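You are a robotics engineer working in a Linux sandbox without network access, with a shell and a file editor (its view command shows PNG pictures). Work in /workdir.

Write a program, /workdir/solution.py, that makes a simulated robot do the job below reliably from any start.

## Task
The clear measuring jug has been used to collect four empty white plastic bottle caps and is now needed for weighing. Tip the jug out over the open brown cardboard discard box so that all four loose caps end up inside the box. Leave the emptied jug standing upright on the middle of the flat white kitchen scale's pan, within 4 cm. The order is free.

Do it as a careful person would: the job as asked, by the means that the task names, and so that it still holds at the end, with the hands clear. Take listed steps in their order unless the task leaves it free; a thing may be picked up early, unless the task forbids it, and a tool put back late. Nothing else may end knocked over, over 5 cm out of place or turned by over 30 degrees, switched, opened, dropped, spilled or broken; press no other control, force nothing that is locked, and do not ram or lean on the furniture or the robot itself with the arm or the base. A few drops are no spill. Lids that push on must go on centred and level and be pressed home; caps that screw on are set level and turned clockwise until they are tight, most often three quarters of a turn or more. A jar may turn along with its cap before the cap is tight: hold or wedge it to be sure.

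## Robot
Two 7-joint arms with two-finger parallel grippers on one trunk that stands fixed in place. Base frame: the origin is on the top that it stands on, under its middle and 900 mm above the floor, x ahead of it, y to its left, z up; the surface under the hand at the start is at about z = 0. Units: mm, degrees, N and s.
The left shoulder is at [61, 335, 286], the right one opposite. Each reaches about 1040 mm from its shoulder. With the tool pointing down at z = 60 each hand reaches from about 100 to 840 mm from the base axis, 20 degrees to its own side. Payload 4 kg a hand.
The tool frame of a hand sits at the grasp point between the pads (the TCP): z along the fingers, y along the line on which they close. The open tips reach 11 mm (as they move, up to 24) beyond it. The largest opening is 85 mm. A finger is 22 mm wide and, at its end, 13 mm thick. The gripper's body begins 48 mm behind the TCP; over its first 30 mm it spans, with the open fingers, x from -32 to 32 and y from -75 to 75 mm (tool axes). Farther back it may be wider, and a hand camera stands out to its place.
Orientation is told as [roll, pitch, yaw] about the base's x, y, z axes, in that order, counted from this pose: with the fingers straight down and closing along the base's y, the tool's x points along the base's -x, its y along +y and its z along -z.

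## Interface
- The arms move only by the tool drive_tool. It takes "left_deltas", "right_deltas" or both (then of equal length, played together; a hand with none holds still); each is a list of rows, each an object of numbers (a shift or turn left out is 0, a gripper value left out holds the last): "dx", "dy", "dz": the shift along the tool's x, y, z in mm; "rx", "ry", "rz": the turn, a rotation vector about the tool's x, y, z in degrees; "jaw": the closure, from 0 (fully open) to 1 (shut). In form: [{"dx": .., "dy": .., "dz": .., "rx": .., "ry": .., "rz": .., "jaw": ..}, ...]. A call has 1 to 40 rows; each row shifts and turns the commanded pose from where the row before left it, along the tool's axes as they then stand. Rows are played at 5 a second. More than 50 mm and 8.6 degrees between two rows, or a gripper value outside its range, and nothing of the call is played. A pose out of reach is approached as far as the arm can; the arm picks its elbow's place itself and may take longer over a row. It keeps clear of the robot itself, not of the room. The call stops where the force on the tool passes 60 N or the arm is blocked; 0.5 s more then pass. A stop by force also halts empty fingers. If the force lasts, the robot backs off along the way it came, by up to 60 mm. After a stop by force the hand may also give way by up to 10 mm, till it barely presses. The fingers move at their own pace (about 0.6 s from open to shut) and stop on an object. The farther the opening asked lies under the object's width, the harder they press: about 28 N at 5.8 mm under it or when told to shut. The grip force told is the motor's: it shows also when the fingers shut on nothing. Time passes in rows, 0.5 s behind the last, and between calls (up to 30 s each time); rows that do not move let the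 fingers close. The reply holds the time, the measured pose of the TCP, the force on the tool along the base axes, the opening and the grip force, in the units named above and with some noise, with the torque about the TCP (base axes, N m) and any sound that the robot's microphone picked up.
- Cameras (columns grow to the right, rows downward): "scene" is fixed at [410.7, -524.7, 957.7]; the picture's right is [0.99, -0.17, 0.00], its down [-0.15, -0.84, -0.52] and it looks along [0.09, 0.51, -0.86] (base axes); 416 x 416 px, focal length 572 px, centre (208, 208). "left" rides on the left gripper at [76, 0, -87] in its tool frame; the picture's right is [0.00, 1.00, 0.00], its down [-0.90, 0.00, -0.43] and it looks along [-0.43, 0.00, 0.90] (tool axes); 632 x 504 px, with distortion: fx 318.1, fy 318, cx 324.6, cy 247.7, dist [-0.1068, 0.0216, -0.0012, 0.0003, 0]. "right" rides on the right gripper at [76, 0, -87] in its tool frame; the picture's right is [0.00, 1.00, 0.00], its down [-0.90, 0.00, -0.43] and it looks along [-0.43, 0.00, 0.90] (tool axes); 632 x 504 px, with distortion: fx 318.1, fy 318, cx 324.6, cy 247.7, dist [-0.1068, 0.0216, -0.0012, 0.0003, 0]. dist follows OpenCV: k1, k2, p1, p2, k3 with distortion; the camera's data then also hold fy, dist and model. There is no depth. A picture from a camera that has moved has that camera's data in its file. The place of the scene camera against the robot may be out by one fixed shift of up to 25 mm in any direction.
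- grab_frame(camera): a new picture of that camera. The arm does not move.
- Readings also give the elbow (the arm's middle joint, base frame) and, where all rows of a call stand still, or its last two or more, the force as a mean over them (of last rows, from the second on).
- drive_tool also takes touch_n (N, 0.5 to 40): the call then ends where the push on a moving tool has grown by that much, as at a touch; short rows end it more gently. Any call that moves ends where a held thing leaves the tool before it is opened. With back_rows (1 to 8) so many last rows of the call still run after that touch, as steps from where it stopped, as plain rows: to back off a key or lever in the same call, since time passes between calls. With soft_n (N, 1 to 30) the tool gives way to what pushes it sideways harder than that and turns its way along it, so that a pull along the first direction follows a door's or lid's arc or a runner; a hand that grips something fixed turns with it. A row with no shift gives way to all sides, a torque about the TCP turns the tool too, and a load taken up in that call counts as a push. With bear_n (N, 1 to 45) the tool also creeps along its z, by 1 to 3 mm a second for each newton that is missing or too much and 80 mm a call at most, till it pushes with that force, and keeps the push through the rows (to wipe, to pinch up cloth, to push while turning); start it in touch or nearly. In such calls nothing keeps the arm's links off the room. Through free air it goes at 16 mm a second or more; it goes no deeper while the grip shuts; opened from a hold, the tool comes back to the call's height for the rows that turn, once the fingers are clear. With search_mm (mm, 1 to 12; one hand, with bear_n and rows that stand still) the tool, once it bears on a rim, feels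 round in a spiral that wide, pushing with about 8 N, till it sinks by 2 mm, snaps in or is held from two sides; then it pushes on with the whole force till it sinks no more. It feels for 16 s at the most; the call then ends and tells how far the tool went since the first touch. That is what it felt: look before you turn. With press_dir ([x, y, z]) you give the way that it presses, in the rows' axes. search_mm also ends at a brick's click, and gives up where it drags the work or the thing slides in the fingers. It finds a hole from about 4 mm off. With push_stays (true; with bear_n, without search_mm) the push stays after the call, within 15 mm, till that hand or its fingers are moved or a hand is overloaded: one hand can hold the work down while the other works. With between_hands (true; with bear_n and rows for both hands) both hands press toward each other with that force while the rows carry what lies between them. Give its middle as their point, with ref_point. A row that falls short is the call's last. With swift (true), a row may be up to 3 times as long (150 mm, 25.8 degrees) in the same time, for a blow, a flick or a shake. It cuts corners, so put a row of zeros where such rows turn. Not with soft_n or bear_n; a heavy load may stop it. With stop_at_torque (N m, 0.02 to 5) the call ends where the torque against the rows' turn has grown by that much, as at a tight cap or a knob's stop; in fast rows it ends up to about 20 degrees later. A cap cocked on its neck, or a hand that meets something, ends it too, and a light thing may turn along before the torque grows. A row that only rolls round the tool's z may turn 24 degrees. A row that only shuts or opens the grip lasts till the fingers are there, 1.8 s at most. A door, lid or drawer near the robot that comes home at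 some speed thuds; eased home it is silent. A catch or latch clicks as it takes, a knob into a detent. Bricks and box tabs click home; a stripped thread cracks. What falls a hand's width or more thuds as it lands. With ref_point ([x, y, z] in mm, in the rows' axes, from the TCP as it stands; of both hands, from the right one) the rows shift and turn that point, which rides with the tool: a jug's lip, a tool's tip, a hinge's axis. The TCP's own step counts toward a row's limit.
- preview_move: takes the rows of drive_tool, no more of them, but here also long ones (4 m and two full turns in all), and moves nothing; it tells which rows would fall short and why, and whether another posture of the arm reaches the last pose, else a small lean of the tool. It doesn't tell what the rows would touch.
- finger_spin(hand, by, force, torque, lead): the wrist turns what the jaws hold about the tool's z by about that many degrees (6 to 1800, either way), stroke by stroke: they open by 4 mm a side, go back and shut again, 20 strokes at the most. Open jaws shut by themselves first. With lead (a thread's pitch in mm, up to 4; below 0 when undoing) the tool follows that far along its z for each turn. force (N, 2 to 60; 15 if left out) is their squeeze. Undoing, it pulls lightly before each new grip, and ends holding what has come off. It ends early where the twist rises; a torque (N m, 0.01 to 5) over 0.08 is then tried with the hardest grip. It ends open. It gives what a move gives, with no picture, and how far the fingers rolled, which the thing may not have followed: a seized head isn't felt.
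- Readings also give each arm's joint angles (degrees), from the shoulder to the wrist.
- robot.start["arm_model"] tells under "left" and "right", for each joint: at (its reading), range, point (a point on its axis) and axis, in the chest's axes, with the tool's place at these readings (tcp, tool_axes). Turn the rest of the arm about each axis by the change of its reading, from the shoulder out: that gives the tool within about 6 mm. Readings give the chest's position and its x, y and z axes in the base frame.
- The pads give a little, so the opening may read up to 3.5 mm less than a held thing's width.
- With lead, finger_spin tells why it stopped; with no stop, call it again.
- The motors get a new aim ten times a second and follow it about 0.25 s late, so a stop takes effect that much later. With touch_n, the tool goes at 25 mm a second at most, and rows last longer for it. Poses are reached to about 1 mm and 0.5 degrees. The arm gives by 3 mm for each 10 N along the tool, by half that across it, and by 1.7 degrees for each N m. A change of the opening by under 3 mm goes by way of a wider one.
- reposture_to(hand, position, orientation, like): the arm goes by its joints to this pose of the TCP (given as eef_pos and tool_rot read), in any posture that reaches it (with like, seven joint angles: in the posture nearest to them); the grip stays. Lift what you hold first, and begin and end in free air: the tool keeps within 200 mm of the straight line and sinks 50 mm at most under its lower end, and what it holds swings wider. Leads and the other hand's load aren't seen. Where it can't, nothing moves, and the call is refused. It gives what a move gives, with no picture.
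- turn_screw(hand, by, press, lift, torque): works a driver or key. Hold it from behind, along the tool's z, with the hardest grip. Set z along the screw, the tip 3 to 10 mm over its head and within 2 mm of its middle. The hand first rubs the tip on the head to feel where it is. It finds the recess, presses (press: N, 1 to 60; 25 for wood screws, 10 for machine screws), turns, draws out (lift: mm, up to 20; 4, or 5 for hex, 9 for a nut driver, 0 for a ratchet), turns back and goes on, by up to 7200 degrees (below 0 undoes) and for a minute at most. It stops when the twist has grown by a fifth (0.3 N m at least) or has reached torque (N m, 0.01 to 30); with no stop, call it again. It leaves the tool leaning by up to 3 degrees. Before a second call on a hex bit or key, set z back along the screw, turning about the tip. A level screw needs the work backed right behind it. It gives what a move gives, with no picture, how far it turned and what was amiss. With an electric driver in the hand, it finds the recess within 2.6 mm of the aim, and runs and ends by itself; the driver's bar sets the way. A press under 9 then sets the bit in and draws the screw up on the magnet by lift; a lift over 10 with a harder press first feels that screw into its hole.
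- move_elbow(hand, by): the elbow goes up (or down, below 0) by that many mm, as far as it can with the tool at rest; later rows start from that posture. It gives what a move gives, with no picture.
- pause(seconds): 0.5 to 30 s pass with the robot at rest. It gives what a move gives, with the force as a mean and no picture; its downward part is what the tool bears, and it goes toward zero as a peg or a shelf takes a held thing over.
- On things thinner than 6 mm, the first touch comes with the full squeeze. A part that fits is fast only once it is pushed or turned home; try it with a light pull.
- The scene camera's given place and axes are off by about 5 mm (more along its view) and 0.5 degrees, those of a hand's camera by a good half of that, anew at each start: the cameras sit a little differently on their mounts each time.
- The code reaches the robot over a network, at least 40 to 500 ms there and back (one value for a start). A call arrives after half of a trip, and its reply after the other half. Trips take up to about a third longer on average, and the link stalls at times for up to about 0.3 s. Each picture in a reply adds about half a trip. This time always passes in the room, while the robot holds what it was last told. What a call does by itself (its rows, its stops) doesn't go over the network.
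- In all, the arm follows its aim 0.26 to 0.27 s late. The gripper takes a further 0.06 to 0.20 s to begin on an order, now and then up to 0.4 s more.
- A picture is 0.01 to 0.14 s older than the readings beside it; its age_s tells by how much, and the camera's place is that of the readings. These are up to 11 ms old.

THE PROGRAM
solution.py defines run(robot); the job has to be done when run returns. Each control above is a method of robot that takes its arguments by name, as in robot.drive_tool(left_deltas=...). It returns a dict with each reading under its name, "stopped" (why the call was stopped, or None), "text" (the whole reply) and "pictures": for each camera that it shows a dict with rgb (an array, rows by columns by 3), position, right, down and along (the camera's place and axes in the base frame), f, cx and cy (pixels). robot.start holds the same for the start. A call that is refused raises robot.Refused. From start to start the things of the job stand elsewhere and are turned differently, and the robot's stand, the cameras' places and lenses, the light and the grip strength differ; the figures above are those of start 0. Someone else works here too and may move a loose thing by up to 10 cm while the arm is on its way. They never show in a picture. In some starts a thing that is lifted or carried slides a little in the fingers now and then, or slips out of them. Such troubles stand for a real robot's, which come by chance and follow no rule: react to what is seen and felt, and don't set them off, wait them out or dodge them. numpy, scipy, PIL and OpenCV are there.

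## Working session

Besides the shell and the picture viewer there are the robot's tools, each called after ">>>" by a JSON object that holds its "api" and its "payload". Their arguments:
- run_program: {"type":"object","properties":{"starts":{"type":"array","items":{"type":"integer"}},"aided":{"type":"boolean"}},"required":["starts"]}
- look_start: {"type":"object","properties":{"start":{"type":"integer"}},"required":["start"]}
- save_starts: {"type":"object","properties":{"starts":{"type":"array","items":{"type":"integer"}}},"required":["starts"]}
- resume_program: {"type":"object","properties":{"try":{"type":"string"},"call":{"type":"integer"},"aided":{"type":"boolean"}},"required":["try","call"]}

Start 0 reads:
time_s: 0.0
left_eef_pos: [341.9, 156.7, 400.9]
left_tool_rot: [0.0, 0.0, 0.0]
left_contact_force: [0.9, 0.1, 0.3]
left_torque: [-0.02, -0.01, 0.01]
left_width: 85.2
left_grasp_force: 0.0
left_joint angles: [14.3, 2.9, -18.1, 86.5, 0.9, 90.8, 147.6]
left_elbow: [81.5, 330.9, 705.2]
right_eef_pos: [329.2, -182.0, 465.0]
right_tool_rot: [0.0, 0.0, 0.0]
right_contact_force: [0.0, 0.5, -0.2]
right_torque: [0.0, 0.02, 0.03]
right_width: 85.2
right_grasp_force: 0.1
right_joint angles: [34.3, -0.1, 5.7, 77.6, 0.0, 102.5, 151.5]
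right_elbow: [65.7, -335.1, 706.2]
chest position: [-0.1, -0.1, 286.0]
chest axes: [[1.0, 0.0, 0.0], [0.0, 1.0, 0.0], [0.0, 0.0, 1.0]]
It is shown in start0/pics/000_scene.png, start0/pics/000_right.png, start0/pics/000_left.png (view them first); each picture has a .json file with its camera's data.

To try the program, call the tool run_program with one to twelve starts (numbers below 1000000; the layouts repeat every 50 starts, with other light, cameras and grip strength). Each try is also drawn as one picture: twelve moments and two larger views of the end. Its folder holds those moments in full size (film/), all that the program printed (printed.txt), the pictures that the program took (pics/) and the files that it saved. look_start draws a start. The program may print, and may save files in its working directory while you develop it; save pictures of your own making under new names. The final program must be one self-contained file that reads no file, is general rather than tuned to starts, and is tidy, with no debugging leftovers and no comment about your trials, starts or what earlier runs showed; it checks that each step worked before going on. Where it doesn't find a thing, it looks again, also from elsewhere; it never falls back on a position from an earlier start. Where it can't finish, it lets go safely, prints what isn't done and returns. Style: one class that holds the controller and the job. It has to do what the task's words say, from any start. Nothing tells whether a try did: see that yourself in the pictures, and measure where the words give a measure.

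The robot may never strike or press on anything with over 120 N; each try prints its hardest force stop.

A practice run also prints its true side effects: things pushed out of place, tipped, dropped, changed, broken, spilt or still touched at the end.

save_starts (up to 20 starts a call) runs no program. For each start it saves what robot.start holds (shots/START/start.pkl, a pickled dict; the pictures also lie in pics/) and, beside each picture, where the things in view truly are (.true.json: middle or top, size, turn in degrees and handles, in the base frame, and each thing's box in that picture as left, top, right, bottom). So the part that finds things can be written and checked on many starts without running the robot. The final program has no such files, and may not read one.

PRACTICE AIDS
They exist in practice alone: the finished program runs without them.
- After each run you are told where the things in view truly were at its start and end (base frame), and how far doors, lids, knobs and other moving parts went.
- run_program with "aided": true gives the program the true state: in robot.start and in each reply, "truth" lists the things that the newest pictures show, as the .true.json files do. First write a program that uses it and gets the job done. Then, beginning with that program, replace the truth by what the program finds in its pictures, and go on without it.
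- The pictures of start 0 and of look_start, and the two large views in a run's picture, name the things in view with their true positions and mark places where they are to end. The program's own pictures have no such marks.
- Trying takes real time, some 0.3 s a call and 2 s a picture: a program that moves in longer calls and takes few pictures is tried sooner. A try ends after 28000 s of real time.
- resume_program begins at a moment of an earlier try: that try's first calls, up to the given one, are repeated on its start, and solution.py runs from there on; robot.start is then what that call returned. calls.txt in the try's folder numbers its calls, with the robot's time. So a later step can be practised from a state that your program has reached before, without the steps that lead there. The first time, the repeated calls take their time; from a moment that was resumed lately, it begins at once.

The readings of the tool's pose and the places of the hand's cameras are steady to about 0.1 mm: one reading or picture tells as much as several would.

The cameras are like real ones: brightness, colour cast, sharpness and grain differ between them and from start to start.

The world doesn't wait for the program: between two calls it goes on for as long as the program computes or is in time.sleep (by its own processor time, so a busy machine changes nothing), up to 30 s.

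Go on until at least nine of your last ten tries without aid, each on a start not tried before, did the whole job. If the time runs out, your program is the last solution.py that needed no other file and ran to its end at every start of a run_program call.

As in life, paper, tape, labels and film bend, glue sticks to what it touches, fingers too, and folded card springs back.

```bash
cd /workdir; ls -laR . | head -50; for f in start0/pics/*.json; do echo $f; cat $f; echo; done; nproc; python3 -c "import cv2, scipy, numpy, sys; print(cv2.__version__, scipy.__version__, numpy.__version__, sys.version)"; pip list 2>/dev/null
```

```text
.:
total 16
drwxr-xr-x  4 agent agent 4096 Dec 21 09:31 .
drwxr-xr-x 22 root  root  4096 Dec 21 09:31 ..
drwxr-xr-x  2 agent agent 4096 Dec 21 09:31 pics
drwxr-xr-x  3 agent agent 4096 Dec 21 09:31 start0

./pics:
total 8
drwxr-xr-x 2 agent agent 4096 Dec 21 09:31 .
drwxr-xr-x 4 agent agent 4096 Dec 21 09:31 ..

./start0:
total 12
drwxr-xr-x 3 agent agent 4096 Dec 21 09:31 .
drwxr-xr-x 4 agent agent 4096 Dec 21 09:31 ..
drwxr-xr-x 2 agent agent 4096 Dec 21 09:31 pics

./start0/pics:
total 980
drwxr-xr-x 2 agent agent   4096 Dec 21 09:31 .
drwxr-xr-x 3 agent agent   4096 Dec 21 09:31 ..
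-rw-r--r-- 1 agent agent    272 Jan  1  1970 000_left.json
-rw-r--r-- 1 agent agent 386979 Jan  1  1970 000_left.png
-rw-r--r-- 1 agent agent    274 Jan  1  1970 000_right.json
-rw-r--r-- 1 agent agent 356985 Jan  1  1970 000_right.png
-rw-r--r-- 1 agent agent    196 Jan  1  1970 000_scene.json
-rw-r--r-- 1 agent agent 231188 Jan  1  1970 000_scene.png
start0/pics/000_left.json
{"position": [266.3, 156.4, 487.1], "right": [0.0003, 1.0, -0.0013], "down": [0.9022, 0.0003, 0.4312], "along": [0.4312, -0.0013, -0.9022], "f": 318.1, "cx": 324.6, "cy": 247.7, "fy": 318.0, "dist": [-0.1068, 0.0216, -0.0012, 0.0003, 0], "model": "radial", "age_s": 0.052}
start0/pics/000_right.json
{"position": [252.9, -182.3, 552.0], "right": [-0.0001, 1.0, -0.0013], "down": [0.9025, 0.0007, 0.4308], "along": [0.4308, -0.0012, -0.9025], "f": 318.1, "cx": 324.6, "cy": 247.7, "fy": 318.0, "dist": [-0.1068, 0.0216, -0.0012, 0.0003, 0], "model": "radial", "age_s": 0.045}
start0/pics/000_scene.json
{"position": [410.7, -524.7, 957.7], "right": [0.9851, -0.1721, 0.0], "down": [-0.1472, -0.8428, -0.5176], "along": [0.0891, 0.5099, -0.8556], "f": 571.5, "cx": 208.0, "cy": 208.0, "age_s": 0.035}
2
4.12.0 1.16.1 2.3.5 3.13.15 (main, Aug  5 2026, 12:25:43) [GCC 15.3.0]
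```

View /workdir/start0/pics/000_scene.png

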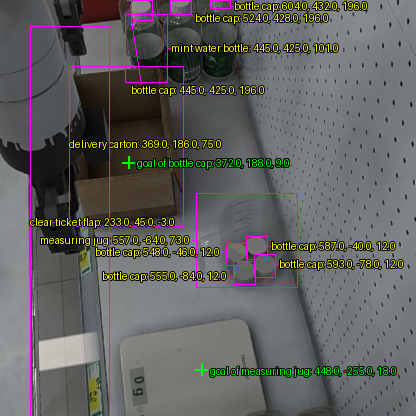

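View /workdir/start0/pics/000_right.png

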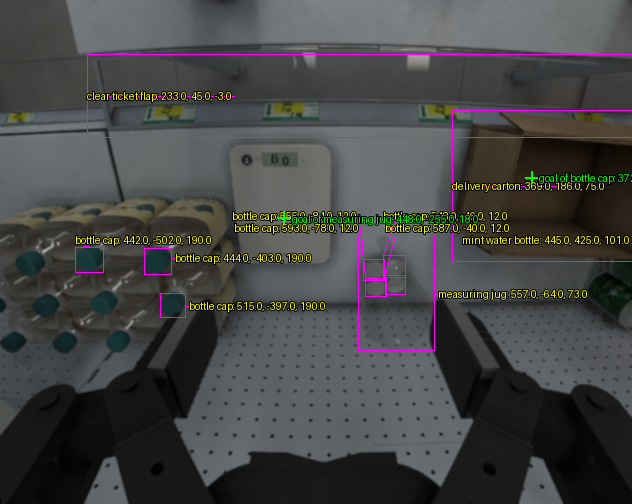

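View /workdir/start0/pics/000_left.png

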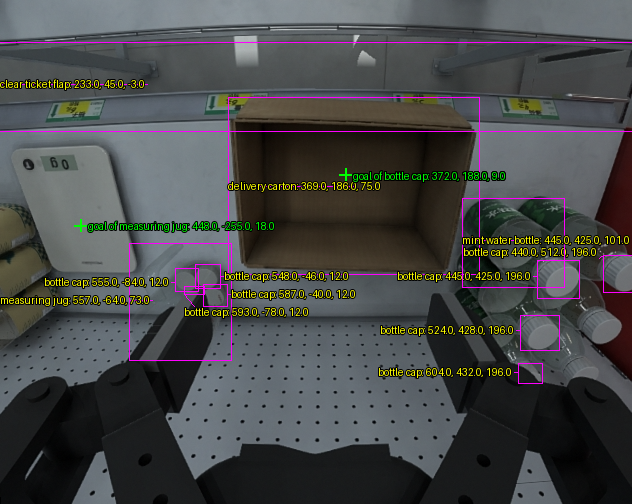

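>>> {"api": "save_starts", "payload": {"starts": [0,1,2,3,4,5,6,7,8,9,10,11,12,13,14,15,16,17,18,19]}}

```text
shots/0: start.pkl, pics/000_scene.true.json, pics/000_right.true.json, pics/000_left.true.json
shots/1: start.pkl, pics/000_scene.true.json, pics/000_right.true.json, pics/000_left.true.json
shots/2: start.pkl, pics/000_scene.true.json, pics/000_right.true.json, pics/000_left.true.json
shots/3: start.pkl, pics/000_scene.true.json, pics/000_right.true.json, pics/000_left.true.json
shots/4: start.pkl, pics/000_scene.true.json, pics/000_right.true.json, pics/000_left.true.json
shots/5: start.pkl, pics/000_scene.true.json, pics/000_right.true.json, pics/000_left.true.json
shots/6: start.pkl, pics/000_scene.true.json, pics/000_right.true.json, pics/000_left.true.json
shots/7: start.pkl, pics/000_scene.true.json, pics/000_right.true.json, pics/000_left.true.json
shots/8: start.pkl, pics/000_scene.true.json, pics/000_right.true.json, pics/000_left.true.json
shots/9: start.pkl, pics/000_scene.true.json, pics/000_right.true.json, pics/000_left.true.json
shots/10: start.pkl, pics/000_scene.true.json, pics/000_right.true.json, pics/000_left.true.json
shots/11: start.pkl, pics/000_scene.true.json, pics/000_right.true.json, pics/000_left.true.json
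shots/12: start.pkl, pics/000_scene.true.json, pics/000_right.true.json, pics/000_left.true.json
shots/13: start.pkl, pics/000_scene.true.json, pics/000_right.true.json, pics/000_left.true.json
shots/14: start.pkl, pics/000_scene.true.json, pics/000_right.true.json, pics/000_left.true.json
shots/15: start.pkl, pics/000_scene.true.json, pics/000_right.true.json, pics/000_left.true.json
shots/16: start.pkl, pics/000_scene.true.json, pics/000_right.true.json, pics/000_left.true.json
shots/17: start.pkl, pics/000_scene.true.json, pics/000_right.true.json, pics/000_left.true.json
shots/18: start.pkl, pics/000_scene.true.json, pics/000_right.true.json, pics/000_left.true.json
shots/19: start.pkl, pics/000_scene.true.json, pics/000_right.true.json, pics/000_left.true.json
```

```bash
cd /workdir; ls -R shots/0; cat shots/0/pics/*.true.json; python3 -c "
import pickle
d=pickle.load(open('shots/0/start.pkl','rb'))
for k,v in d.items():
    if k=='pictures':
        for c,p in v.items(): print(c,{a:(b if a!='rgb' else b.shape) for a,b in p.items()})
    else: print(k,repr(v))
"
```

```text
shots/0:
pics
start.pkl

shots/0/pics:
000_left.json
000_left.png
000_left.true.json
000_right.json
000_right.png
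000_right.true.json
000_scene.json
000_scene.png
000_scene.true.json
{"time_s": 0.0, "things": [{"name": "measuring jug", "centre": [557.0, -64.0, 73.0], "size": [173.0, 120.0, 145.0], "yaw": -171.0, "tilt": 0, "foot_top_z": [0.0, 145.0], "handles": [[477.0, -77.0, 80.0]], "box": [129, 243, 231, 360]}, {"name": "delivery carton", "centre": [369.0, 186.0, 75.0], "size": [288.0, 207.0, 150.0], "yaw": -92.0, "tilt": 0, "foot_top_z": [0.0, 150.0], "box": [228, 97, 479, 274]}, {"name": "kitchen scale pan", "top": [448.0, -255.0, 18.0], "size": [146.0, 140.0], "yaw": -90.0}, {"name": "bottle cap", "centre": [587.0, -40.0, 12.0], "size": [39.0, 39.0, 16.0], "yaw": -79.0, "tilt": 0, "foot_top_z": [4.0, 21.0], "box": [203, 284, 227, 306]}, {"name": "bottle cap", "centre": [593.0, -78.0, 12.0], "size": [39.0, 39.0, 16.0], "yaw": -83.0, "tilt": 0, "foot_top_z": [4.0, 21.0], "box": [184, 286, 204, 294]}, {"name": "bottle cap", "centre": [548.0, -46.0, 12.0], "size": [39.0, 39.0, 16.0], "yaw": -83.0, "tilt": 0, "foot_top_z": [4.0, 21.0], "box": [195, 264, 220, 288]}, {"name": "bottle cap", "centre": [555.0, -84.0, 12.0], "size": [39.0, 39.0, 16.0], "yaw": -80.0, "tilt": 0, "foot_top_z": [4.0, 21.0], "box": [175, 268, 198, 291]}, {"name": "bottle cap", "centre": [445.0, 425.0, 196.0], "size": [40.0, 40.0, 18.0], "yaw": -80.0, "tilt": 0, "foot_top_z": [188.0, 205.0], "box": [537, 260, 579, 298]}, {"name": "bottle cap", "centre": [444.0, -403.0, 190.0], "size": [31.0, 31.0, 16.0], "yaw": -93.0, "tilt": 0, "foot_top_z": [183.0, 198.0]}, {"name": "bottle cap", "centre": [524.0, 428.0, 196.0], "size": [40.0, 40.0, 18.0], "yaw": -110.0, "tilt": 0, "foot_top_z": [188.0, 205.0], "box": [520, 315, 559, 350]}, {"name": "bottle cap", "centre": [515.0, -397.0, 190.0], "size": [31.0, 31.0, 16.0],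 "yaw": -90.0, "tilt": 0, "foot_top_z": [183.0, 198.0]}, {"name": "bottle cap", "centre": [440.0, 512.0, 196.0], "size": [40.0, 40.0, 18.0], "yaw": -95.0, "tilt": 0, "foot_top_z": [188.0, 205.0], "box": [603, 255, 647, 292]}, {"name": "mint water bottle", "centre": [445.0, 425.0, 101.0], "size": [77.0, 77.0, 202.0], "yaw": -80.0, "tilt": 0, "foot_top_z": [0.0, 202.0], "box": [462, 198, 564, 287]}, {"name": "bottle cap", "centre": [604.0, 432.0, 196.0], "size": [40.0, 40.0, 18.0], "yaw": -60.0, "tilt": 0, "foot_top_z": [188.0, 205.0], "box": [518, 363, 542, 383]}, {"name": "clear ticket flap", "centre": [233.0, 45.0, -3.0], "handles": [[250.0, 550.0, 28.0]], "moves": "turns", "axis": [0.0, -1.0, 0.0], "pivot": [174.0, 0.0, 0.0], "now": -0.0, "shut_open": [0.0, 105.0], "box": [-7, 42, 657, 131]}, {"name": "bottle cap", "centre": [442.0, -502.0, 190.0], "size": [31.0, 31.0, 16.0], "yaw": -92.0, "tilt": 0, "foot_top_z": [183.0, 198.0]}]}{"time_s": 0.0, "things": [{"name": "measuring jug", "centre": [557.0, -64.0, 73.0], "size": [173.0, 120.0, 145.0], "yaw": -171.0, "tilt": 0, "foot_top_z": [0.0, 145.0], "handles": [[477.0, -77.0, 80.0]], "box": [358, 235, 434, 350]}, {"name": "delivery carton", "centre": [369.0, 186.0, 75.0], "size": [288.0, 207.0, 150.0], "yaw": -92.0, "tilt": 0, "foot_top_z": [0.0, 150.0], "box": [452, 110, 660, 261]}, {"name": "kitchen scale pan", "top": [448.0, -255.0, 18.0], "size": [146.0, 140.0], "yaw": -90.0}, {"name": "bottle cap", "centre": [587.0, -40.0, 12.0], "size": [39.0, 39.0, 16.0], "yaw": -79.0, "tilt": 0, "foot_top_z": [4.0, 21.0], "box": [385, 275, 405, 294]}, {"name": "bottle cap", "centre": [593.0, -78.0, 12.0], "size": [39.0, 39.0, 16.0], "yaw": -83.0, "tilt": 0, "foot_top_z": [4.0, 21.0], "box": [365, 278, 386, 296]}, {"name": "bottle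 cap", "centre": [548.0, -46.0, 12.0], "size": [39.0, 39.0, 16.0], "yaw": -83.0, "tilt": 0, "foot_top_z": [4.0, 21.0], "box": [383, 255, 405, 277]}, {"name": "bottle cap", "centre": [555.0, -84.0, 12.0], "size": [39.0, 39.0, 16.0], "yaw": -80.0, "tilt": 0, "foot_top_z": [4.0, 21.0], "box": [363, 259, 384, 280]}, {"name": "bottle cap", "centre": [445.0, 425.0, 196.0], "size": [40.0, 40.0, 18.0], "yaw": -80.0, "tilt": 0, "foot_top_z": [188.0, 205.0]}, {"name": "bottle cap", "centre": [444.0, -403.0, 190.0], "size": [31.0, 31.0, 16.0], "yaw": -93.0, "tilt": 0, "foot_top_z": [183.0, 198.0], "box": [144, 248, 171, 274]}, {"name": "bottle cap", "centre": [524.0, 428.0, 196.0], "size": [40.0, 40.0, 18.0], "yaw": -110.0, "tilt": 0, "foot_top_z": [188.0, 205.0]}, {"name": "bottle cap", "centre": [515.0, -397.0, 190.0], "size": [31.0, 31.0, 16.0], "yaw": -90.0, "tilt": 0, "foot_top_z": [183.0, 198.0], "box": [160, 293, 185, 317]}, {"name": "bottle cap", "centre": [440.0, 512.0, 196.0], "size": [40.0, 40.0, 18.0], "yaw": -95.0, "tilt": 0, "foot_top_z": [188.0, 205.0]}, {"name": "mint water bottle", "centre": [445.0, 425.0, 101.0], "size": [77.0, 77.0, 202.0], "yaw": -80.0, "tilt": 0, "foot_top_z": [0.0, 202.0], "box": [641, 211, 660, 257]}, {"name": "bottle cap", "centre": [604.0, 432.0, 196.0], "size": [40.0, 40.0, 18.0], "yaw": -60.0, "tilt": 0, "foot_top_z": [188.0, 205.0]}, {"name": "clear ticket flap", "centre": [233.0, 45.0, -3.0], "handles": [[250.0, 550.0, 28.0]], "moves": "turns", "axis": [0.0, -1.0, 0.0], "pivot": [174.0, 0.0, 0.0], "now": -0.0, "shut_open": [0.0, 105.0], "box": [87, 54, 658, 137]}, {"name": "bottle cap", "centre": [442.0, -502.0, 190.0], "size": [31.0, 31.0, 16.0], "yaw": -92.0, "tilt": 0, "foot_top_z": [183.0, 198.0], "box": [75, 247, 103, 272]}]}{"time_s":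 0.0, "things": [{"name": "measuring jug", "centre": [557.0, -64.0, 73.0], "size": [173.0, 120.0, 145.0], "yaw": -171.0, "tilt": 0, "foot_top_z": [0.0, 145.0], "handles": [[477.0, -77.0, 80.0]], "box": [196, 193, 297, 287]}, {"name": "delivery carton", "centre": [369.0, 186.0, 75.0], "size": [288.0, 207.0, 150.0], "yaw": -92.0, "tilt": 0, "foot_top_z": [0.0, 150.0], "box": [69, 66, 183, 226]}, {"name": "kitchen scale pan", "top": [448.0, -255.0, 18.0], "size": [146.0, 140.0], "yaw": -90.0}, {"name": "bottle cap", "centre": [587.0, -40.0, 12.0], "size": [39.0, 39.0, 16.0], "yaw": -79.0, "tilt": 0, "foot_top_z": [4.0, 21.0], "box": [246, 236, 267, 259]}, {"name": "bottle cap", "centre": [593.0, -78.0, 12.0], "size": [39.0, 39.0, 16.0], "yaw": -83.0, "tilt": 0, "foot_top_z": [4.0, 21.0], "box": [254, 254, 275, 277]}, {"name": "bottle cap", "centre": [548.0, -46.0, 12.0], "size": [39.0, 39.0, 16.0], "yaw": -83.0, "tilt": 0, "foot_top_z": [4.0, 21.0], "box": [226, 243, 247, 265]}, {"name": "bottle cap", "centre": [555.0, -84.0, 12.0], "size": [39.0, 39.0, 16.0], "yaw": -80.0, "tilt": 0, "foot_top_z": [4.0, 21.0], "box": [233, 261, 255, 284]}, {"name": "bottle cap", "centre": [445.0, 425.0, 196.0], "size": [40.0, 40.0, 18.0], "yaw": -80.0, "tilt": 0, "foot_top_z": [188.0, 205.0], "box": [131, 0, 152, 20]}, {"name": "bottle cap", "centre": [444.0, -403.0, 190.0], "size": [31.0, 31.0, 16.0], "yaw": -93.0, "tilt": 0, "foot_top_z": [183.0, 198.0]}, {"name": "bottle cap", "centre": [524.0, 428.0, 196.0], "size": [40.0, 40.0, 18.0], "yaw": -110.0, "tilt": 0, "foot_top_z": [188.0, 205.0], "box": [170, 0, 191, 14]}, {"name": "bottle cap", "centre": [515.0, -397.0, 190.0], "size": [31.0, 31.0, 16.0], "yaw": -90.0, "tilt": 0, "foot_top_z": [183.0, 198.0]}, {"name": "bottle cap", "centre":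 [440.0, 512.0, 196.0], "size": [40.0, 40.0, 18.0], "yaw": -95.0, "tilt": 0, "foot_top_z": [188.0, 205.0]}, {"name": "mint water bottle", "centre": [445.0, 425.0, 101.0], "size": [77.0, 77.0, 202.0], "yaw": -80.0, "tilt": 0, "foot_top_z": [0.0, 202.0], "box": [125, 14, 167, 82]}, {"name": "bottle cap", "centre": [604.0, 432.0, 196.0], "size": [40.0, 40.0, 18.0], "yaw": -60.0, "tilt": 0, "foot_top_z": [188.0, 205.0], "box": [210, 0, 230, 8]}, {"name": "clear ticket flap", "centre": [233.0, 45.0, -3.0], "handles": [[250.0, 550.0, 28.0]], "moves": "turns", "axis": [0.0, -1.0, 0.0], "pivot": [174.0, 0.0, 0.0], "now": -0.0, "shut_open": [0.0, 105.0], "box": [30, 26, 109, 416]}, {"name": "bottle cap", "centre": [442.0, -502.0, 190.0], "size": [31.0, 31.0, 16.0], "yaw": -92.0, "tilt": 0, "foot_top_z": [183.0, 198.0]}]}stopped None
text 'time_s: 0.0\nleft_eef_pos: [341.9, 156.7, 400.9]\nleft_tool_rot: [0.0, 0.0, 0.0]\nleft_contact_force: [0.9, 0.1, 0.3]\nleft_torque: [-0.02, -0.01, 0.01]\nleft_width: 85.2\nleft_grasp_force: 0.0\nleft_joint angles: [14.3, 2.9, -18.1, 86.5, 0.9, 90.8, 147.6]\nleft_elbow: [81.5, 330.9, 705.2]\nright_eef_pos: [329.2, -182.0, 465.0]\nright_tool_rot: [0.0, 0.0, 0.0]\nright_contact_force: [0.0, 0.5, -0.2]\nright_torque: [0.0, 0.02, 0.03]\nright_width: 85.2\nright_grasp_force: 0.1\nright_joint angles: [34.3, -0.1, 5.7, 77.6, 0.0, 102.5, 151.5]\nright_elbow: [65.7, -335.1, 706.2]\nchest position: [-0.1, -0.1, 286.0]\nchest axes: [[1.0, 0.0, 0.0], [0.0, 1.0, 0.0], [0.0, 0.0, 1.0]]'
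time_s 0.0
left_eef_pos [341.9, 156.7, 400.9]
left_tool_rot [0.0, 0.0, 0.0]
left_contact_force [0.9, 0.1, 0.3]
left_torque [-0.02, -0.01, 0.01]
left_width 85.2
left_grasp_force 0.0
left_joint angles [14.3, 2.9, -18.1, 86.5, 0.9, 90.8, 147.6]
left_elbow [81.5, 330.9, 705.2]
right_eef_pos [329.2, -182.0, 465.0]
right_tool_rot [0.0, 0.0, 0.0]
right_contact_force [0.0, 0.5, -0.2]
right_torque [0.0, 0.02, 0.03]
right_width 85.2
right_grasp_force 0.1
right_joint angles [34.3, -0.1, 5.7, 77.6, 0.0, 102.5, 151.5]
right_elbow [65.7, -335.1, 706.2]
chest position [-0.1, -0.1, 286.0]
chest axes [[1.0, 0.0, 0.0], [0.0, 1.0, 0.0], [0.0, 0.0, 1.0]]
scene {'position': array([ 410.7, -524.7,  957.7]), 'right': array([ 0.9851, -0.1721,  0.    ]), 'down': array([-0.1472, -0.8428, -0.5176]), 'along': array([ 0.0891,  0.5099, -0.8556]), 'f': 571.5, 'cx': 208.0, 'cy': 208.0, 'age_s': 0.035, 'rgb': (416, 416, 3)}
right {'position': array([ 252.9, -182.3,  552. ]), 'right': array([-1.0e-04,  1.0e+00, -1.3e-03]), 'down': array([9.025e-01, 7.000e-04, 4.308e-01]), 'along': array([ 0.4308, -0.0012, -0.9025]), 'f': 318.1, 'cx': 324.6, 'cy': 247.7, 'fy': 318.0, 'dist': array([-0.1068,  0.0216, -0.0012,  0.0003,  0.    ]), 'model': 'radial', 'age_s': 0.045, 'rgb': (504, 632, 3)}
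left {'position': array([266.3, 156.4, 487.1]), 'right': array([ 3.0e-04,  1.0e+00, -1.3e-03]), 'down': array([9.022e-01, 3.000e-04, 4.312e-01]), 'along': array([ 0.4312, -0.0013, -0.9022]), 'f': 318.1, 'cx': 324.6, 'cy': 247.7, 'fy': 318.0, 'dist': array([-0.1068,  0.0216, -0.0012,  0.0003,  0.    ]), 'model': 'radial', 'age_s': 0.052, 'rgb': (504, 632, 3)}
arm_model {'left': {'at': [14.28, 2.9, -18.13, 86.46, 0.91, 90.78, 147.62], 'range': [[-175.0, 175.0], [-126.0, 126.0], [-175.0, 175.0], [2.0, 145.0], [-175.0, 175.0], [-117.0, 117.0], [-175.0, 175.0]], 'point': [[60.0, 330.0, -128.3], [61.3, 335.2, 0.0], [73.2, 338.8, 210.1], [80.1, 330.8, 420.4], [252.7, 213.8, 423.3], [342.1, 156.9, 424.8], [342.0, 156.7, 257.3]], 'axis': [[0.0, 0.0, -1.0], [0.2467, 0.9691, 0.0], [0.049, -0.0125, 0.9987], [0.5357, 0.8443, -0.0157], [0.8444, -0.5355, 0.0137], [0.5355, 0.8445, 0.0001], [0.0001, 0.0001, -1.0]], 'slides': [False, False, False, False, False, False, False], 'tcp': [342.0, 156.8, 115.3], 'tool_axes': [[-1.0, 0.0, -0.0001], [0.0, 1.0, 0.0001], [0.0001, 0.0001, -1.0]]}, 'right': {'at': [34.28, -0.12, 5.73, 77.64, 0.01, 102.48, 151.46], 'range': [[-175.0, 175.0], [-126.0, 126.0], [-175.0, 175.0], [2.0, 145.0], [-175.0, 175.0], [-117.0, 117.0], [-175.0, 175.0]], 'point': [[60.0, -330.0, -128.3], [63.0, -334.4, 0.0], [66.2, -340.0, 210.4], [62.8, -334.6, 420.8], [238.5, -231.8, 465.9], [329.3, -182.2, 488.8], [329.2, -182.0, 321.3]], 'axis': [[0.0, 0.0, 1.0], [-0.5632, 0.8263, 0.0], [0.0018, 0.0012, -1.0], [-0.4779, 0.8784, 0.0002], [-0.8577, -0.4666, -0.2162], [-0.4779, 0.8784, 0.0001], [0.0, -0.0001, 1.0]], 'slides': [False, False, False, False, False, False, False], 'tcp': [329.2, -182.0, 179.2], 'tool_axes': [[-1.0, -0.0001, 0.0], [-0.0001, 1.0, 0.0001], [0.0, 0.0001, -1.0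]]}}
```

>>> {"api": "save_starts", "payload": {"starts": [20,21,22,23,24,25,26,27,28,29,30,31,32,33,34,35,36,37,38,39]}}

```text
shots/20: start.pkl, pics/000_scene.true.json, pics/000_right.true.json, pics/000_left.true.json
shots/21: start.pkl, pics/000_scene.true.json, pics/000_right.true.json, pics/000_left.true.json
shots/22: start.pkl, pics/000_scene.true.json, pics/000_right.true.json, pics/000_left.true.json
shots/23: start.pkl, pics/000_scene.true.json, pics/000_right.true.json, pics/000_left.true.json
shots/24: start.pkl, pics/000_scene.true.json, pics/000_right.true.json, pics/000_left.true.json
shots/25: start.pkl, pics/000_scene.true.json, pics/000_right.true.json, pics/000_left.true.json
shots/26: start.pkl, pics/000_scene.true.json, pics/000_right.true.json, pics/000_left.true.json
shots/27: start.pkl, pics/000_scene.true.json, pics/000_right.true.json, pics/000_left.true.json
shots/28: start.pkl, pics/000_scene.true.json, pics/000_right.true.json, pics/000_left.true.json
shots/29: start.pkl, pics/000_scene.true.json, pics/000_right.true.json, pics/000_left.true.json
shots/30: start.pkl, pics/000_scene.true.json, pics/000_right.true.json, pics/000_left.true.json
shots/31: start.pkl, pics/000_scene.true.json, pics/000_right.true.json, pics/000_left.true.json
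shots/32: start.pkl, pics/000_scene.true.json, pics/000_right.true.json, pics/000_left.true.json
shots/33: start.pkl, pics/000_scene.true.json, pics/000_right.true.json, pics/000_left.true.json
shots/34: start.pkl, pics/000_scene.true.json, pics/000_right.true.json, pics/000_left.true.json
shots/35: start.pkl, pics/000_scene.true.json, pics/000_right.true.json, pics/000_left.true.json
shots/36: start.pkl, pics/000_scene.true.json, pics/000_right.true.json, pics/000_left.true.json
shots/37: start.pkl, pics/000_scene.true.json, pics/000_right.true.json, pics/000_left.true.json
shots/38: start.pkl, pics/000_scene.true.json, pics/000_right.true.json, pics/000_left.true.json
shots/39: start.pkl, pics/000_scene.true.json, pics/000_right.true.json, pics/000_left.true.json
```

```bash
cd /workdir; mkdir -p dev; cat > dev/common.py <<'E'
import pickle, json, numpy as np, cv2
def load(s):
    return pickle.load(open(f'/workdir/shots/{s}/start.pkl','rb'))
def truth(s):
    out={}
    for c in ('left','right','scene'):
        for t in json.load(open(f'/workdir/shots/{s}/pics/000_{c}.true.json'))['things']:
            out.setdefault(t['name'],[])
            t={k:v for k,v in t.items() if k!='box'}
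            if t not in out[t['name']]: out[t['name']].append(t)
    return out
E
cd dev; python3 -c "
from common import *
names=set()
for s in range(40):
    t=truth(s); d=load(s)
    names|=set(t)
    j=t['measuring jug'][0]; b=t['delivery carton'][0]; p=t['kitchen scale pan'][0]
    print(s,'jug',j['centre'],j['size'],j['yaw'],j.get('handles'),'box',b['centre'],b['size'],b['yaw'],'pan',p['top'],p['size'],p['yaw'])
for s in range(40):
    t=truth(s); d=load(s)
    print(s,d['left_eef_pos'],d['left_tool_rot'],d['right_eef_pos'],d['right_tool_rot'],d['scene']['position'] if 'scene' in d else d['pictures']['scene']['position'], d['chest position'],[ (f['pivot'],f['axis']) for f in t.get('clear ticket flap',[])])
print(names, list(d.keys()))
"
```

```text
0 jug [557.0, -64.0, 73.0] [173.0, 120.0, 145.0] -171.0 [[477.0, -77.0, 80.0]] box [369.0, 186.0, 75.0] [288.0, 207.0, 150.0] -92.0 pan [448.0, -255.0, 18.0] [146.0, 140.0] -90.0
1 jug [436.0, 70.0, 73.0] [173.0, 120.0, 145.0] -168.0 [[357.0, 53.0, 80.0]] box [428.0, 297.0, 75.0] [288.0, 207.0, 150.0] -178.0 pan [448.0, -205.0, 18.0] [146.0, 140.0] -90.0
2 jug [364.0, 13.0, 73.0] [173.0, 120.0, 145.0] 3.0 [[444.0, 17.0, 80.0]] box [462.0, 248.0, 75.0] [288.0, 207.0, 150.0] -90.0 pan [448.0, -205.0, 18.0] [146.0, 140.0] -90.0
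3 jug [370.0, 7.0, 73.0] [173.0, 120.0, 145.0] 3.0 [[450.0, 10.0, 80.0]] box [432.0, 299.0, 75.0] [288.0, 207.0, 150.0] -88.0 pan [398.0, -155.0, 18.0] [146.0, 140.0] -90.0
4 jug [508.0, 69.0, 73.0] [173.0, 120.0, 145.0] -178.0 [[428.0, 66.0, 80.0]] box [512.0, 298.0, 75.0] [288.0, 207.0, 150.0] -90.0 pan [498.0, -155.0, 18.0] [146.0, 140.0] -90.0
5 jug [429.0, 0.0, 73.0] [173.0, 120.0, 145.0] -12.0 [[508.0, -18.0, 80.0]] box [442.0, 242.0, 75.0] [288.0, 207.0, 150.0] 86.0 pan [448.0, -205.0, 18.0] [146.0, 140.0] -90.0
6 jug [560.0, 0.0, 73.0] [173.0, 120.0, 145.0] 12.0 [[639.0, 17.0, 80.0]] box [512.0, 248.0, 75.0] [288.0, 207.0, 150.0] -90.0 pan [498.0, -205.0, 18.0] [146.0, 140.0] -90.0
7 jug [435.0, -15.0, 73.0] [173.0, 120.0, 145.0] 180.0 [[355.0, -15.0, 80.0]] box [408.0, 238.0, 75.0] [288.0, 207.0, 150.0] -118.0 pan [448.0, -205.0, 18.0] [146.0, 140.0] -90.0
8 jug [497.0, -29.0, 73.0] [173.0, 120.0, 145.0] 173.0 [[418.0, -19.0, 80.0]] box [417.0, 287.0, 75.0] [288.0, 207.0, 150.0] -176.0 pan [448.0, -205.0, 18.0] [146.0, 140.0] -90.0
9 jug [413.0, -65.0, 73.0] [173.0, 120.0, 145.0] 3.0 [[493.0, -61.0, 80.0]] box [536.0, 209.0, 75.0] [288.0, 207.0, 150.0] 171.0 pan [498.0, -255.0, 18.0] [146.0, 140.0] -90.0
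10 jug [401.0, -40.0, 73.0] [173.0, 120.0, 145.0] 0.0 [[481.0, -40.0, 80.0]] box [487.0, 212.0, 75.0] [288.0, 207.0, 150.0] 23.0 pan [448.0, -205.0, 18.0] [146.0, 140.0] -90.0
11 jug [324.0, -8.0, 73.0] [173.0, 120.0, 145.0] 154.0 [[251.0, 27.0, 80.0]] box [357.0, 262.0, 75.0] [288.0, 207.0, 150.0] 95.0 pan [398.0, -205.0, 18.0] [146.0, 140.0] -90.0
12 jug [531.0, -11.0, 73.0] [173.0, 120.0, 145.0] 23.0 [[605.0, 19.0, 80.0]] box [430.0, 242.0, 75.0] [288.0, 207.0, 150.0] 87.0 pan [448.0, -205.0, 18.0] [146.0, 140.0] -90.0
13 jug [472.0, -51.0, 73.0] [173.0, 120.0, 145.0] 23.0 [[547.0, -20.0, 80.0]] box [362.0, 214.0, 75.0] [288.0, 207.0, 150.0] 12.0 pan [398.0, -255.0, 18.0] [146.0, 140.0] -90.0
14 jug [388.0, 20.0, 73.0] [173.0, 120.0, 145.0] -178.0 [[308.0, 17.0, 80.0]] box [448.0, 270.0, 75.0] [288.0, 207.0, 150.0] 70.0 pan [448.0, -155.0, 18.0] [146.0, 140.0] -90.0
15 jug [517.0, -19.0, 73.0] [173.0, 120.0, 145.0] -6.0 [[597.0, -26.0, 80.0]] box [474.0, 222.0, 75.0] [288.0, 207.0, 150.0] 14.0 pan [448.0, -205.0, 18.0] [146.0, 140.0] -90.0
16 jug [590.0, 5.0, 73.0] [173.0, 120.0, 145.0] -6.0 [[669.0, -4.0, 80.0]] box [481.0, 241.0, 75.0] [288.0, 207.0, 150.0] 23.0 pan [498.0, -205.0, 18.0] [146.0, 140.0] -90.0
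17 jug [360.0, -81.0, 73.0] [173.0, 120.0, 145.0] 6.0 [[440.0, -73.0, 80.0]] box [451.0, 203.0, 75.0] [288.0, 207.0, 150.0] 0.0 pan [448.0, -255.0, 18.0] [146.0, 140.0] -90.0
18 jug [485.0, -15.0, 73.0] [173.0, 120.0, 145.0] 180.0 [[405.0, -15.0, 80.0]] box [493.0, 235.0, 75.0] [288.0, 207.0, 150.0] -152.0 pan [498.0, -205.0, 18.0] [146.0, 140.0] -90.0
19 jug [503.0, -26.0, 73.0] [173.0, 120.0, 145.0] -179.0 [[423.0, -27.0, 80.0]] box [502.0, 225.0, 75.0] [288.0, 207.0, 150.0] 110.0 pan [498.0, -205.0, 18.0] [146.0, 140.0] -90.0
20 jug [485.0, -15.0, 73.0] [173.0, 120.0, 145.0] 180.0 [[405.0, -15.0, 80.0]] box [474.0, 200.0, 75.0] [288.0, 207.0, 150.0] 165.0 pan [498.0, -205.0, 18.0] [146.0, 140.0] -90.0
21 jug [510.0, -4.0, 73.0] [173.0, 120.0, 145.0] -13.0 [[589.0, -22.0, 80.0]] box [483.0, 256.0, 75.0] [288.0, 207.0, 150.0] -161.0 pan [448.0, -205.0, 18.0] [146.0, 140.0] -90.0
22 jug [385.0, -15.0, 73.0] [173.0, 120.0, 145.0] 180.0 [[305.0, -15.0, 80.0]] box [392.0, 224.0, 75.0] [288.0, 207.0, 150.0] 86.0 pan [398.0, -205.0, 18.0] [146.0, 140.0] -90.0
23 jug [435.0, -15.0, 73.0] [173.0, 120.0, 145.0] 180.0 [[355.0, -15.0, 80.0]] box [484.0, 241.0, 75.0] [288.0, 207.0, 150.0] 62.0 pan [448.0, -205.0, 18.0] [146.0, 140.0] -90.0
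24 jug [485.0, -65.0, 73.0] [173.0, 120.0, 145.0] 180.0 [[405.0, -65.0, 80.0]] box [466.0, 178.0, 75.0] [288.0, 207.0, 150.0] 81.0 pan [498.0, -255.0, 18.0] [146.0, 140.0] -90.0
25 jug [435.0, 35.0, 73.0] [173.0, 120.0, 145.0] 180.0 [[355.0, 35.0, 80.0]] box [443.0, 288.0, 75.0] [288.0, 207.0, 150.0] 155.0 pan [448.0, -155.0, 18.0] [146.0, 140.0] -90.0
26 jug [485.0, -19.0, 73.0] [173.0, 120.0, 145.0] -178.0 [[405.0, -21.0, 80.0]] box [437.0, 224.0, 75.0] [288.0, 207.0, 150.0] -160.0 pan [448.0, -205.0, 18.0] [146.0, 140.0] -90.0
27 jug [513.0, -53.0, 73.0] [173.0, 120.0, 145.0] -159.0 [[438.0, -82.0, 80.0]] box [462.0, 198.0, 75.0] [288.0, 207.0, 150.0] -90.0 pan [448.0, -255.0, 18.0] [146.0, 140.0] -90.0
28 jug [432.0, 23.0, 73.0] [173.0, 120.0, 145.0] 15.0 [[510.0, 43.0, 80.0]] box [463.0, 293.0, 75.0] [288.0, 207.0, 150.0] 89.0 pan [398.0, -155.0, 18.0] [146.0, 140.0] -90.0
29 jug [510.0, 62.0, 73.0] [173.0, 120.0, 145.0] 167.0 [[432.0, 81.0, 80.0]] box [412.0, 298.0, 75.0] [288.0, 207.0, 150.0] -90.0 pan [398.0, -155.0, 18.0] [146.0, 140.0] -90.0
30 jug [343.0, 72.0, 73.0] [173.0, 120.0, 145.0] 3.0 [[423.0, 76.0, 80.0]] box [377.0, 296.0, 75.0] [288.0, 207.0, 150.0] 4.0 pan [398.0, -155.0, 18.0] [146.0, 140.0] -90.0
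31 jug [482.0, 49.0, 73.0] [173.0, 120.0, 145.0] -164.0 [[405.0, 26.0, 80.0]] box [489.0, 306.0, 75.0] [288.0, 207.0, 150.0] -80.0 pan [448.0, -155.0, 18.0] [146.0, 140.0] -90.0
32 jug [609.0, 27.0, 73.0] [173.0, 120.0, 145.0] 1.0 [[689.0, 28.0, 80.0]] box [508.0, 257.0, 75.0] [288.0, 207.0, 150.0] -85.0 pan [498.0, -155.0, 18.0] [146.0, 140.0] -90.0
33 jug [418.0, -54.0, 73.0] [173.0, 120.0, 145.0] 171.0 [[338.0, -41.0, 80.0]] box [506.0, 167.0, 75.0] [288.0, 207.0, 150.0] 173.0 pan [498.0, -255.0, 18.0] [146.0, 140.0] -90.0
34 jug [392.0, -1.0, 73.0] [173.0, 120.0, 145.0] 169.0 [[313.0, 13.0, 80.0]] box [427.0, 241.0, 75.0] [288.0, 207.0, 150.0] -86.0 pan [398.0, -205.0, 18.0] [146.0, 140.0] -90.0
35 jug [558.0, -3.0, 73.0] [173.0, 120.0, 145.0] -175.0 [[478.0, -10.0, 80.0]] box [521.0, 202.0, 75.0] [288.0, 207.0, 150.0] -7.0 pan [498.0, -205.0, 18.0] [146.0, 140.0] -90.0
36 jug [491.0, 5.0, 73.0] [173.0, 120.0, 145.0] -2.0 [[571.0, 2.0, 80.0]] box [463.0, 258.0, 75.0] [288.0, 207.0, 150.0] -96.0 pan [498.0, -205.0, 18.0] [146.0, 140.0] -90.0
37 jug [516.0, -46.0, 73.0] [173.0, 120.0, 145.0] -156.0 [[442.0, -79.0, 80.0]] box [475.0, 211.0, 75.0] [288.0, 207.0, 150.0] -95.0 pan [448.0, -255.0, 18.0] [146.0, 140.0] -90.0
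38 jug [435.0, -15.0, 73.0] [173.0, 120.0, 145.0] 180.0 [[355.0, -15.0, 80.0]] box [417.0, 181.0, 75.0] [288.0, 207.0, 150.0] -174.0 pan [448.0, -205.0, 18.0] [146.0, 140.0] -90.0
39 jug [485.0, -65.0, 73.0] [173.0, 120.0, 145.0] 180.0 [[405.0, -65.0, 80.0]] box [501.0, 139.0, 75.0] [288.0, 207.0, 150.0] 169.0 pan [498.0, -255.0, 18.0] [146.0, 140.0] -90.0
0 [341.9, 156.7, 400.9] [0.0, 0.0, 0.0] [329.2, -182.0, 465.0] [0.0, 0.0, 0.0] [ 410.7 -524.7  957.7] [-0.1, -0.1, 286.0] [([174.0, 0.0, 0.0], [0.0, -1.0, 0.0])]
1 [288.5, 241.5, 453.5] [0.0, 0.0, 0.0] [457.7, -43.0, 401.0] [0.0, 0.0, 0.0] [ 317.  -451.   977.4] [0.1, 0.2, 285.8] []
2 [339.8, 161.7, 434.0] [0.0, -0.2, 0.0] [369.0, -74.8, 401.1] [0.0, 0.0, 0.0] [ 489.8 -446.8  988.4] [0.1, -0.0, 285.8] []
3 [324.8, 189.9, 401.0] [0.0, 0.0, 0.0] [362.1, -101.1, 401.0] [0.0, 0.0, 0.0] [ -53.9  389.  1410.3] [-0.0, 0.0, 285.9] []
4 [316.8, 203.2, 400.9] [0.0, 0.0, 0.0] [372.4, -55.0, 463.1] [0.0, 0.0, 0.0] [ 567.7 -484.4  893.9] [-0.0, 0.0, 285.8] [([224.0, 100.0, 0.0], [0.0, -1.0, 0.0])]
5 [347.8, 142.5, 401.1] [0.0, 0.0, 0.0] [346.2, -147.6, 401.1] [0.0, 0.0, 0.0] [ 457.3 -439.6  992.2] [0.1, -0.0, 285.9] []
6 [337.3, 166.2, 400.9] [0.0, 0.0, 0.0] [362.2, -102.2, 401.0] [0.0, 0.0, 0.0] [ 368.2 -446.7  965. ] [-0.1, -0.1, 286.0] [([224.0, 50.0, 0.0], [0.0, -1.0, 0.0])]
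7 [333.8, 173.2, 433.9] [0.0, 0.0, 0.0] [356.0, -121.7, 422.4] [0.0, 0.0, 0.0] [ 515.9 -523.1  910.9] [-0.2, -0.1, 285.8] []
8 [336.7, 167.4, 440.2] [0.1, -0.1, 0.0] [362.2, -101.6, 401.0] [0.0, 0.0, 0.0] [ 465.7   95.5 1141.7] [-0.1, 0.0, 285.7] []
9 [359.5, 110.9, 401.0] [0.0, 0.0, 0.0] [337.0, -166.9, 451.0] [0.0, 0.0, 0.0] [ 468.2   86.7 1140.7] [-0.2, -0.1, 285.8] [([224.0, 0.0, 0.0], [0.0, -1.0, 0.0])]
10 [343.0, 155.1, 455.9] [0.0, 0.0, 0.0] [349.1, -139.8, 401.1] [0.0, 0.0, 0.0] [ 434.2 -500.4  933.8] [-0.0, 0.1, 285.7] []
11 [329.5, 181.3, 468.3] [0.0, 0.0, 0.0] [352.2, -133.4, 446.1] [0.0, 0.0, 0.0] [-126.9 -388.2  944.2] [-0.2, 0.1, 285.8] []
12 [352.3, 131.9, 400.9] [0.0, 0.0, 0.0] [354.1, -127.7, 401.2] [0.0, 0.0, 0.0] [ 433.5 -515.1  917.3] [-0.1, -0.1, 285.9] []
13 [353.0, 130.1, 454.6] [0.0, 0.0, 0.0] [345.4, -148.7, 401.1] [0.0, 0.0, 0.0] [ 458.8 -321.6 1066.6] [-0.0, 0.0, 285.9] []
14 [307.5, 216.6, 462.8] [0.0, 0.0, 0.0] [454.1, -72.3, 439.7] [0.1, 0.0, -0.1] [ 272.4  -23.6 1133.1] [-0.1, 0.1, 285.9] []
15 [343.9, 153.1, 401.0] [0.0, 0.0, 0.0] [346.2, -147.3, 400.9] [0.0, 0.0, 0.0] [415.2 536.6 954.1] [-0.2, 0.1, 285.6] []
16 [321.7, 195.2, 474.1] [0.0, 0.0, 0.0] [353.2, -129.4, 401.0] [0.0, 0.0, 0.0] [ 601.1 -693.8 1213.6] [-0.1, 0.0, 285.8] []
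17 [364.0, 94.6, 401.0] [0.0, 0.0, 0.0] [334.7, -171.6, 401.0] [0.0, 0.0, 0.0] [ 519.3 -480.2  985.6] [0.0, 0.0, 285.8] [([174.0, 0.0, 0.0], [0.0, -1.0, 0.0])]
18 [322.3, 194.2, 476.4] [0.0, 0.0, 0.0] [360.7, -106.5, 442.7] [0.0, 0.0, 0.0] [ 511.6  140.  1132.7] [0.0, -0.2, 286.0] []
19 [354.3, 126.0, 425.4] [0.0, 0.0, -0.1] [337.3, -166.6, 482.3] [0.0, 0.0, 0.0] [ 447.4  128.1 1136.7] [0.1, 0.2, 286.0] [([224.0, 50.0, 0.0], [0.0, -1.0, 0.0])]
20 [343.8, 152.6, 400.9] [0.0, 0.0, 0.0] [354.9, -124.5, 425.0] [0.0, 0.0, 0.0] [ 494.7 -545.8  893.2] [-0.1, 0.1, 285.7] [([224.0, 50.0, 0.0], [0.0, -1.0, 0.0])]
21 [316.2, 204.1, 428.1] [0.0, -0.1, 0.0] [359.3, -111.3, 400.7] [0.0, 0.0, 0.0] [ 455.4 -554.6  870.5] [-0.1, 0.0, 285.9] []
22 [342.4, 155.6, 400.9] [0.0, 0.0, 0.0] [357.0, -118.5, 401.2] [0.0, 0.0, 0.0] [ 465.   165.6 1119.9] [0.0, -0.0, 285.7] []
23 [342.2, 156.0, 422.0] [0.0, 0.0, 0.0] [362.8, -99.6, 401.3] [0.0, 0.0, 0.0] [ 450.8 -448.8  971.3] [-0.3, 0.0, 285.8] []
24 [352.6, 131.2, 401.4] [0.0, 0.0, 0.0] [320.6, -196.6, 458.7] [0.0, 0.0, 0.0] [ 459.7 -544.8  954.2] [0.1, 0.0, 285.9] [([224.0, 0.0, 0.0], [0.0, -1.0, 0.0])]
25 [309.4, 214.3, 478.1] [0.0, 0.0, 0.0] [360.2, -108.7, 401.0] [0.0, 0.0, 0.0] [ 509.5 -649.3 1216.2] [-0.1, -0.1, 285.7] []
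26 [344.4, 151.6, 421.0] [0.0, 0.0, 0.0] [362.3, -100.6, 401.0] [0.0, 0.0, 0.0] [ 343.  -704.6 1215. ] [-0.1, -0.2, 285.8] []
27 [360.7, 107.0, 438.0] [0.0, 0.0, 0.0] [331.1, -178.6, 400.9] [0.0, 0.0, 0.0] [ 490.3   14.3 1130.3] [0.3, -0.0, 285.6] []
28 [324.1, 190.9, 422.6] [0.0, 0.0, 0.0] [453.6, -76.3, 401.1] [0.0, 0.0, 0.0] [ 472.   181.  1123.1] [0.1, -0.0, 285.7] []
29 [302.5, 223.7, 485.6] [0.0, 0.0, 0.0] [371.3, -61.3, 434.6] [0.1, 0.0, 0.0] [ 425.1  304.2 1105. ] [0.0, 0.2, 285.7] []
30 [291.2, 238.0, 424.7] [0.0, 0.0, 0.0] [374.9, -29.3, 476.3] [0.0, 0.0, 0.0] [ 76.4 595.2 946.4] [0.1, 0.0, 285.8] []
31 [296.0, 232.2, 482.8] [0.0, 0.0, 0.0] [363.8, -95.7, 401.0] [0.0, 0.0, 0.0] [ 488.5 -763.4 1108.4] [0.2, 0.1, 285.8] []
32 [309.1, 214.2, 487.4] [0.0, -0.1, 0.0] [365.9, -86.9, 401.0] [0.0, 0.0, 0.0] [300.7 583.8 934.9] [-0.2, 0.1, 285.7] []
33 [350.9, 135.3, 401.0] [0.0, 0.0, 0.0] [334.5, -172.1, 440.0] [0.0, 0.0, 0.0] [ 311.5   28.9 1122.5] [-0.0, -0.0, 285.7] [([224.0, 0.0, 0.0], [0.0, -1.0, 0.0])]
34 [327.1, 185.5, 450.9] [0.0, 0.0, 0.0] [363.3, -96.7, 431.7] [0.0, 0.0, -0.1] [ 451.5   16.8 1132.7] [0.0, 0.1, 285.9] []
35 [328.9, 182.7, 459.2] [0.0, 0.0, 0.0] [340.8, -159.2, 401.2] [0.0, 0.0, 0.0] [335.5 483.1 951.9] [0.0, 0.0, 285.7] []
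36 [322.5, 193.8, 469.6] [0.1, 0.0, 0.0] [366.0, -87.0, 401.1] [0.0, 0.0, 0.0] [ 534.8 -566.1  881.4] [-0.1, 0.1, 285.8] []
37 [349.1, 140.7, 400.9] [0.0, 0.0, 0.0] [353.1, -130.0, 401.0] [0.0, 0.0, 0.0] [ 362.7 -610.6  865.9] [0.0, -0.1, 285.8] [([174.0, 0.0, 0.0], [0.0, -1.0, 0.0])]
38 [344.4, 151.2, 440.2] [0.0, 0.0, -0.1] [357.7, -116.1, 425.9] [0.0, 0.0, 0.0] [ 420.  -529.7  913.1] [-0.1, -0.0, 285.7] []
39 [345.5, 149.5, 401.1] [0.0, -0.1, 0.0] [347.3, -144.7, 401.0] [0.0, 0.0, 0.0] [ 406.2 -635.3  849.8] [-0.0, 0.1, 285.8] [([224.0, 0.0, 0.0], [0.0, -1.0, 0.0])]
{'measuring jug', 'clear ticket flap', 'green tea bottle', 'delivery carton', 'price ticket', 'bottle cap', 'kitchen scale tare button', 'kitchen scale pan', 'kitchen scale', 'mint water bottle'} ['stopped', 'text', 'time_s', 'left_eef_pos', 'left_tool_rot', 'left_contact_force', 'left_torque', 'left_width', 'left_grasp_force', 'left_joint angles', 'left_elbow', 'right_eef_pos', 'right_tool_rot', 'right_contact_force', 'right_torque', 'right_width', 'right_grasp_force', 'right_joint angles', 'right_elbow', 'chest position', 'chest axes', 'pictures', 'arm_model']
```

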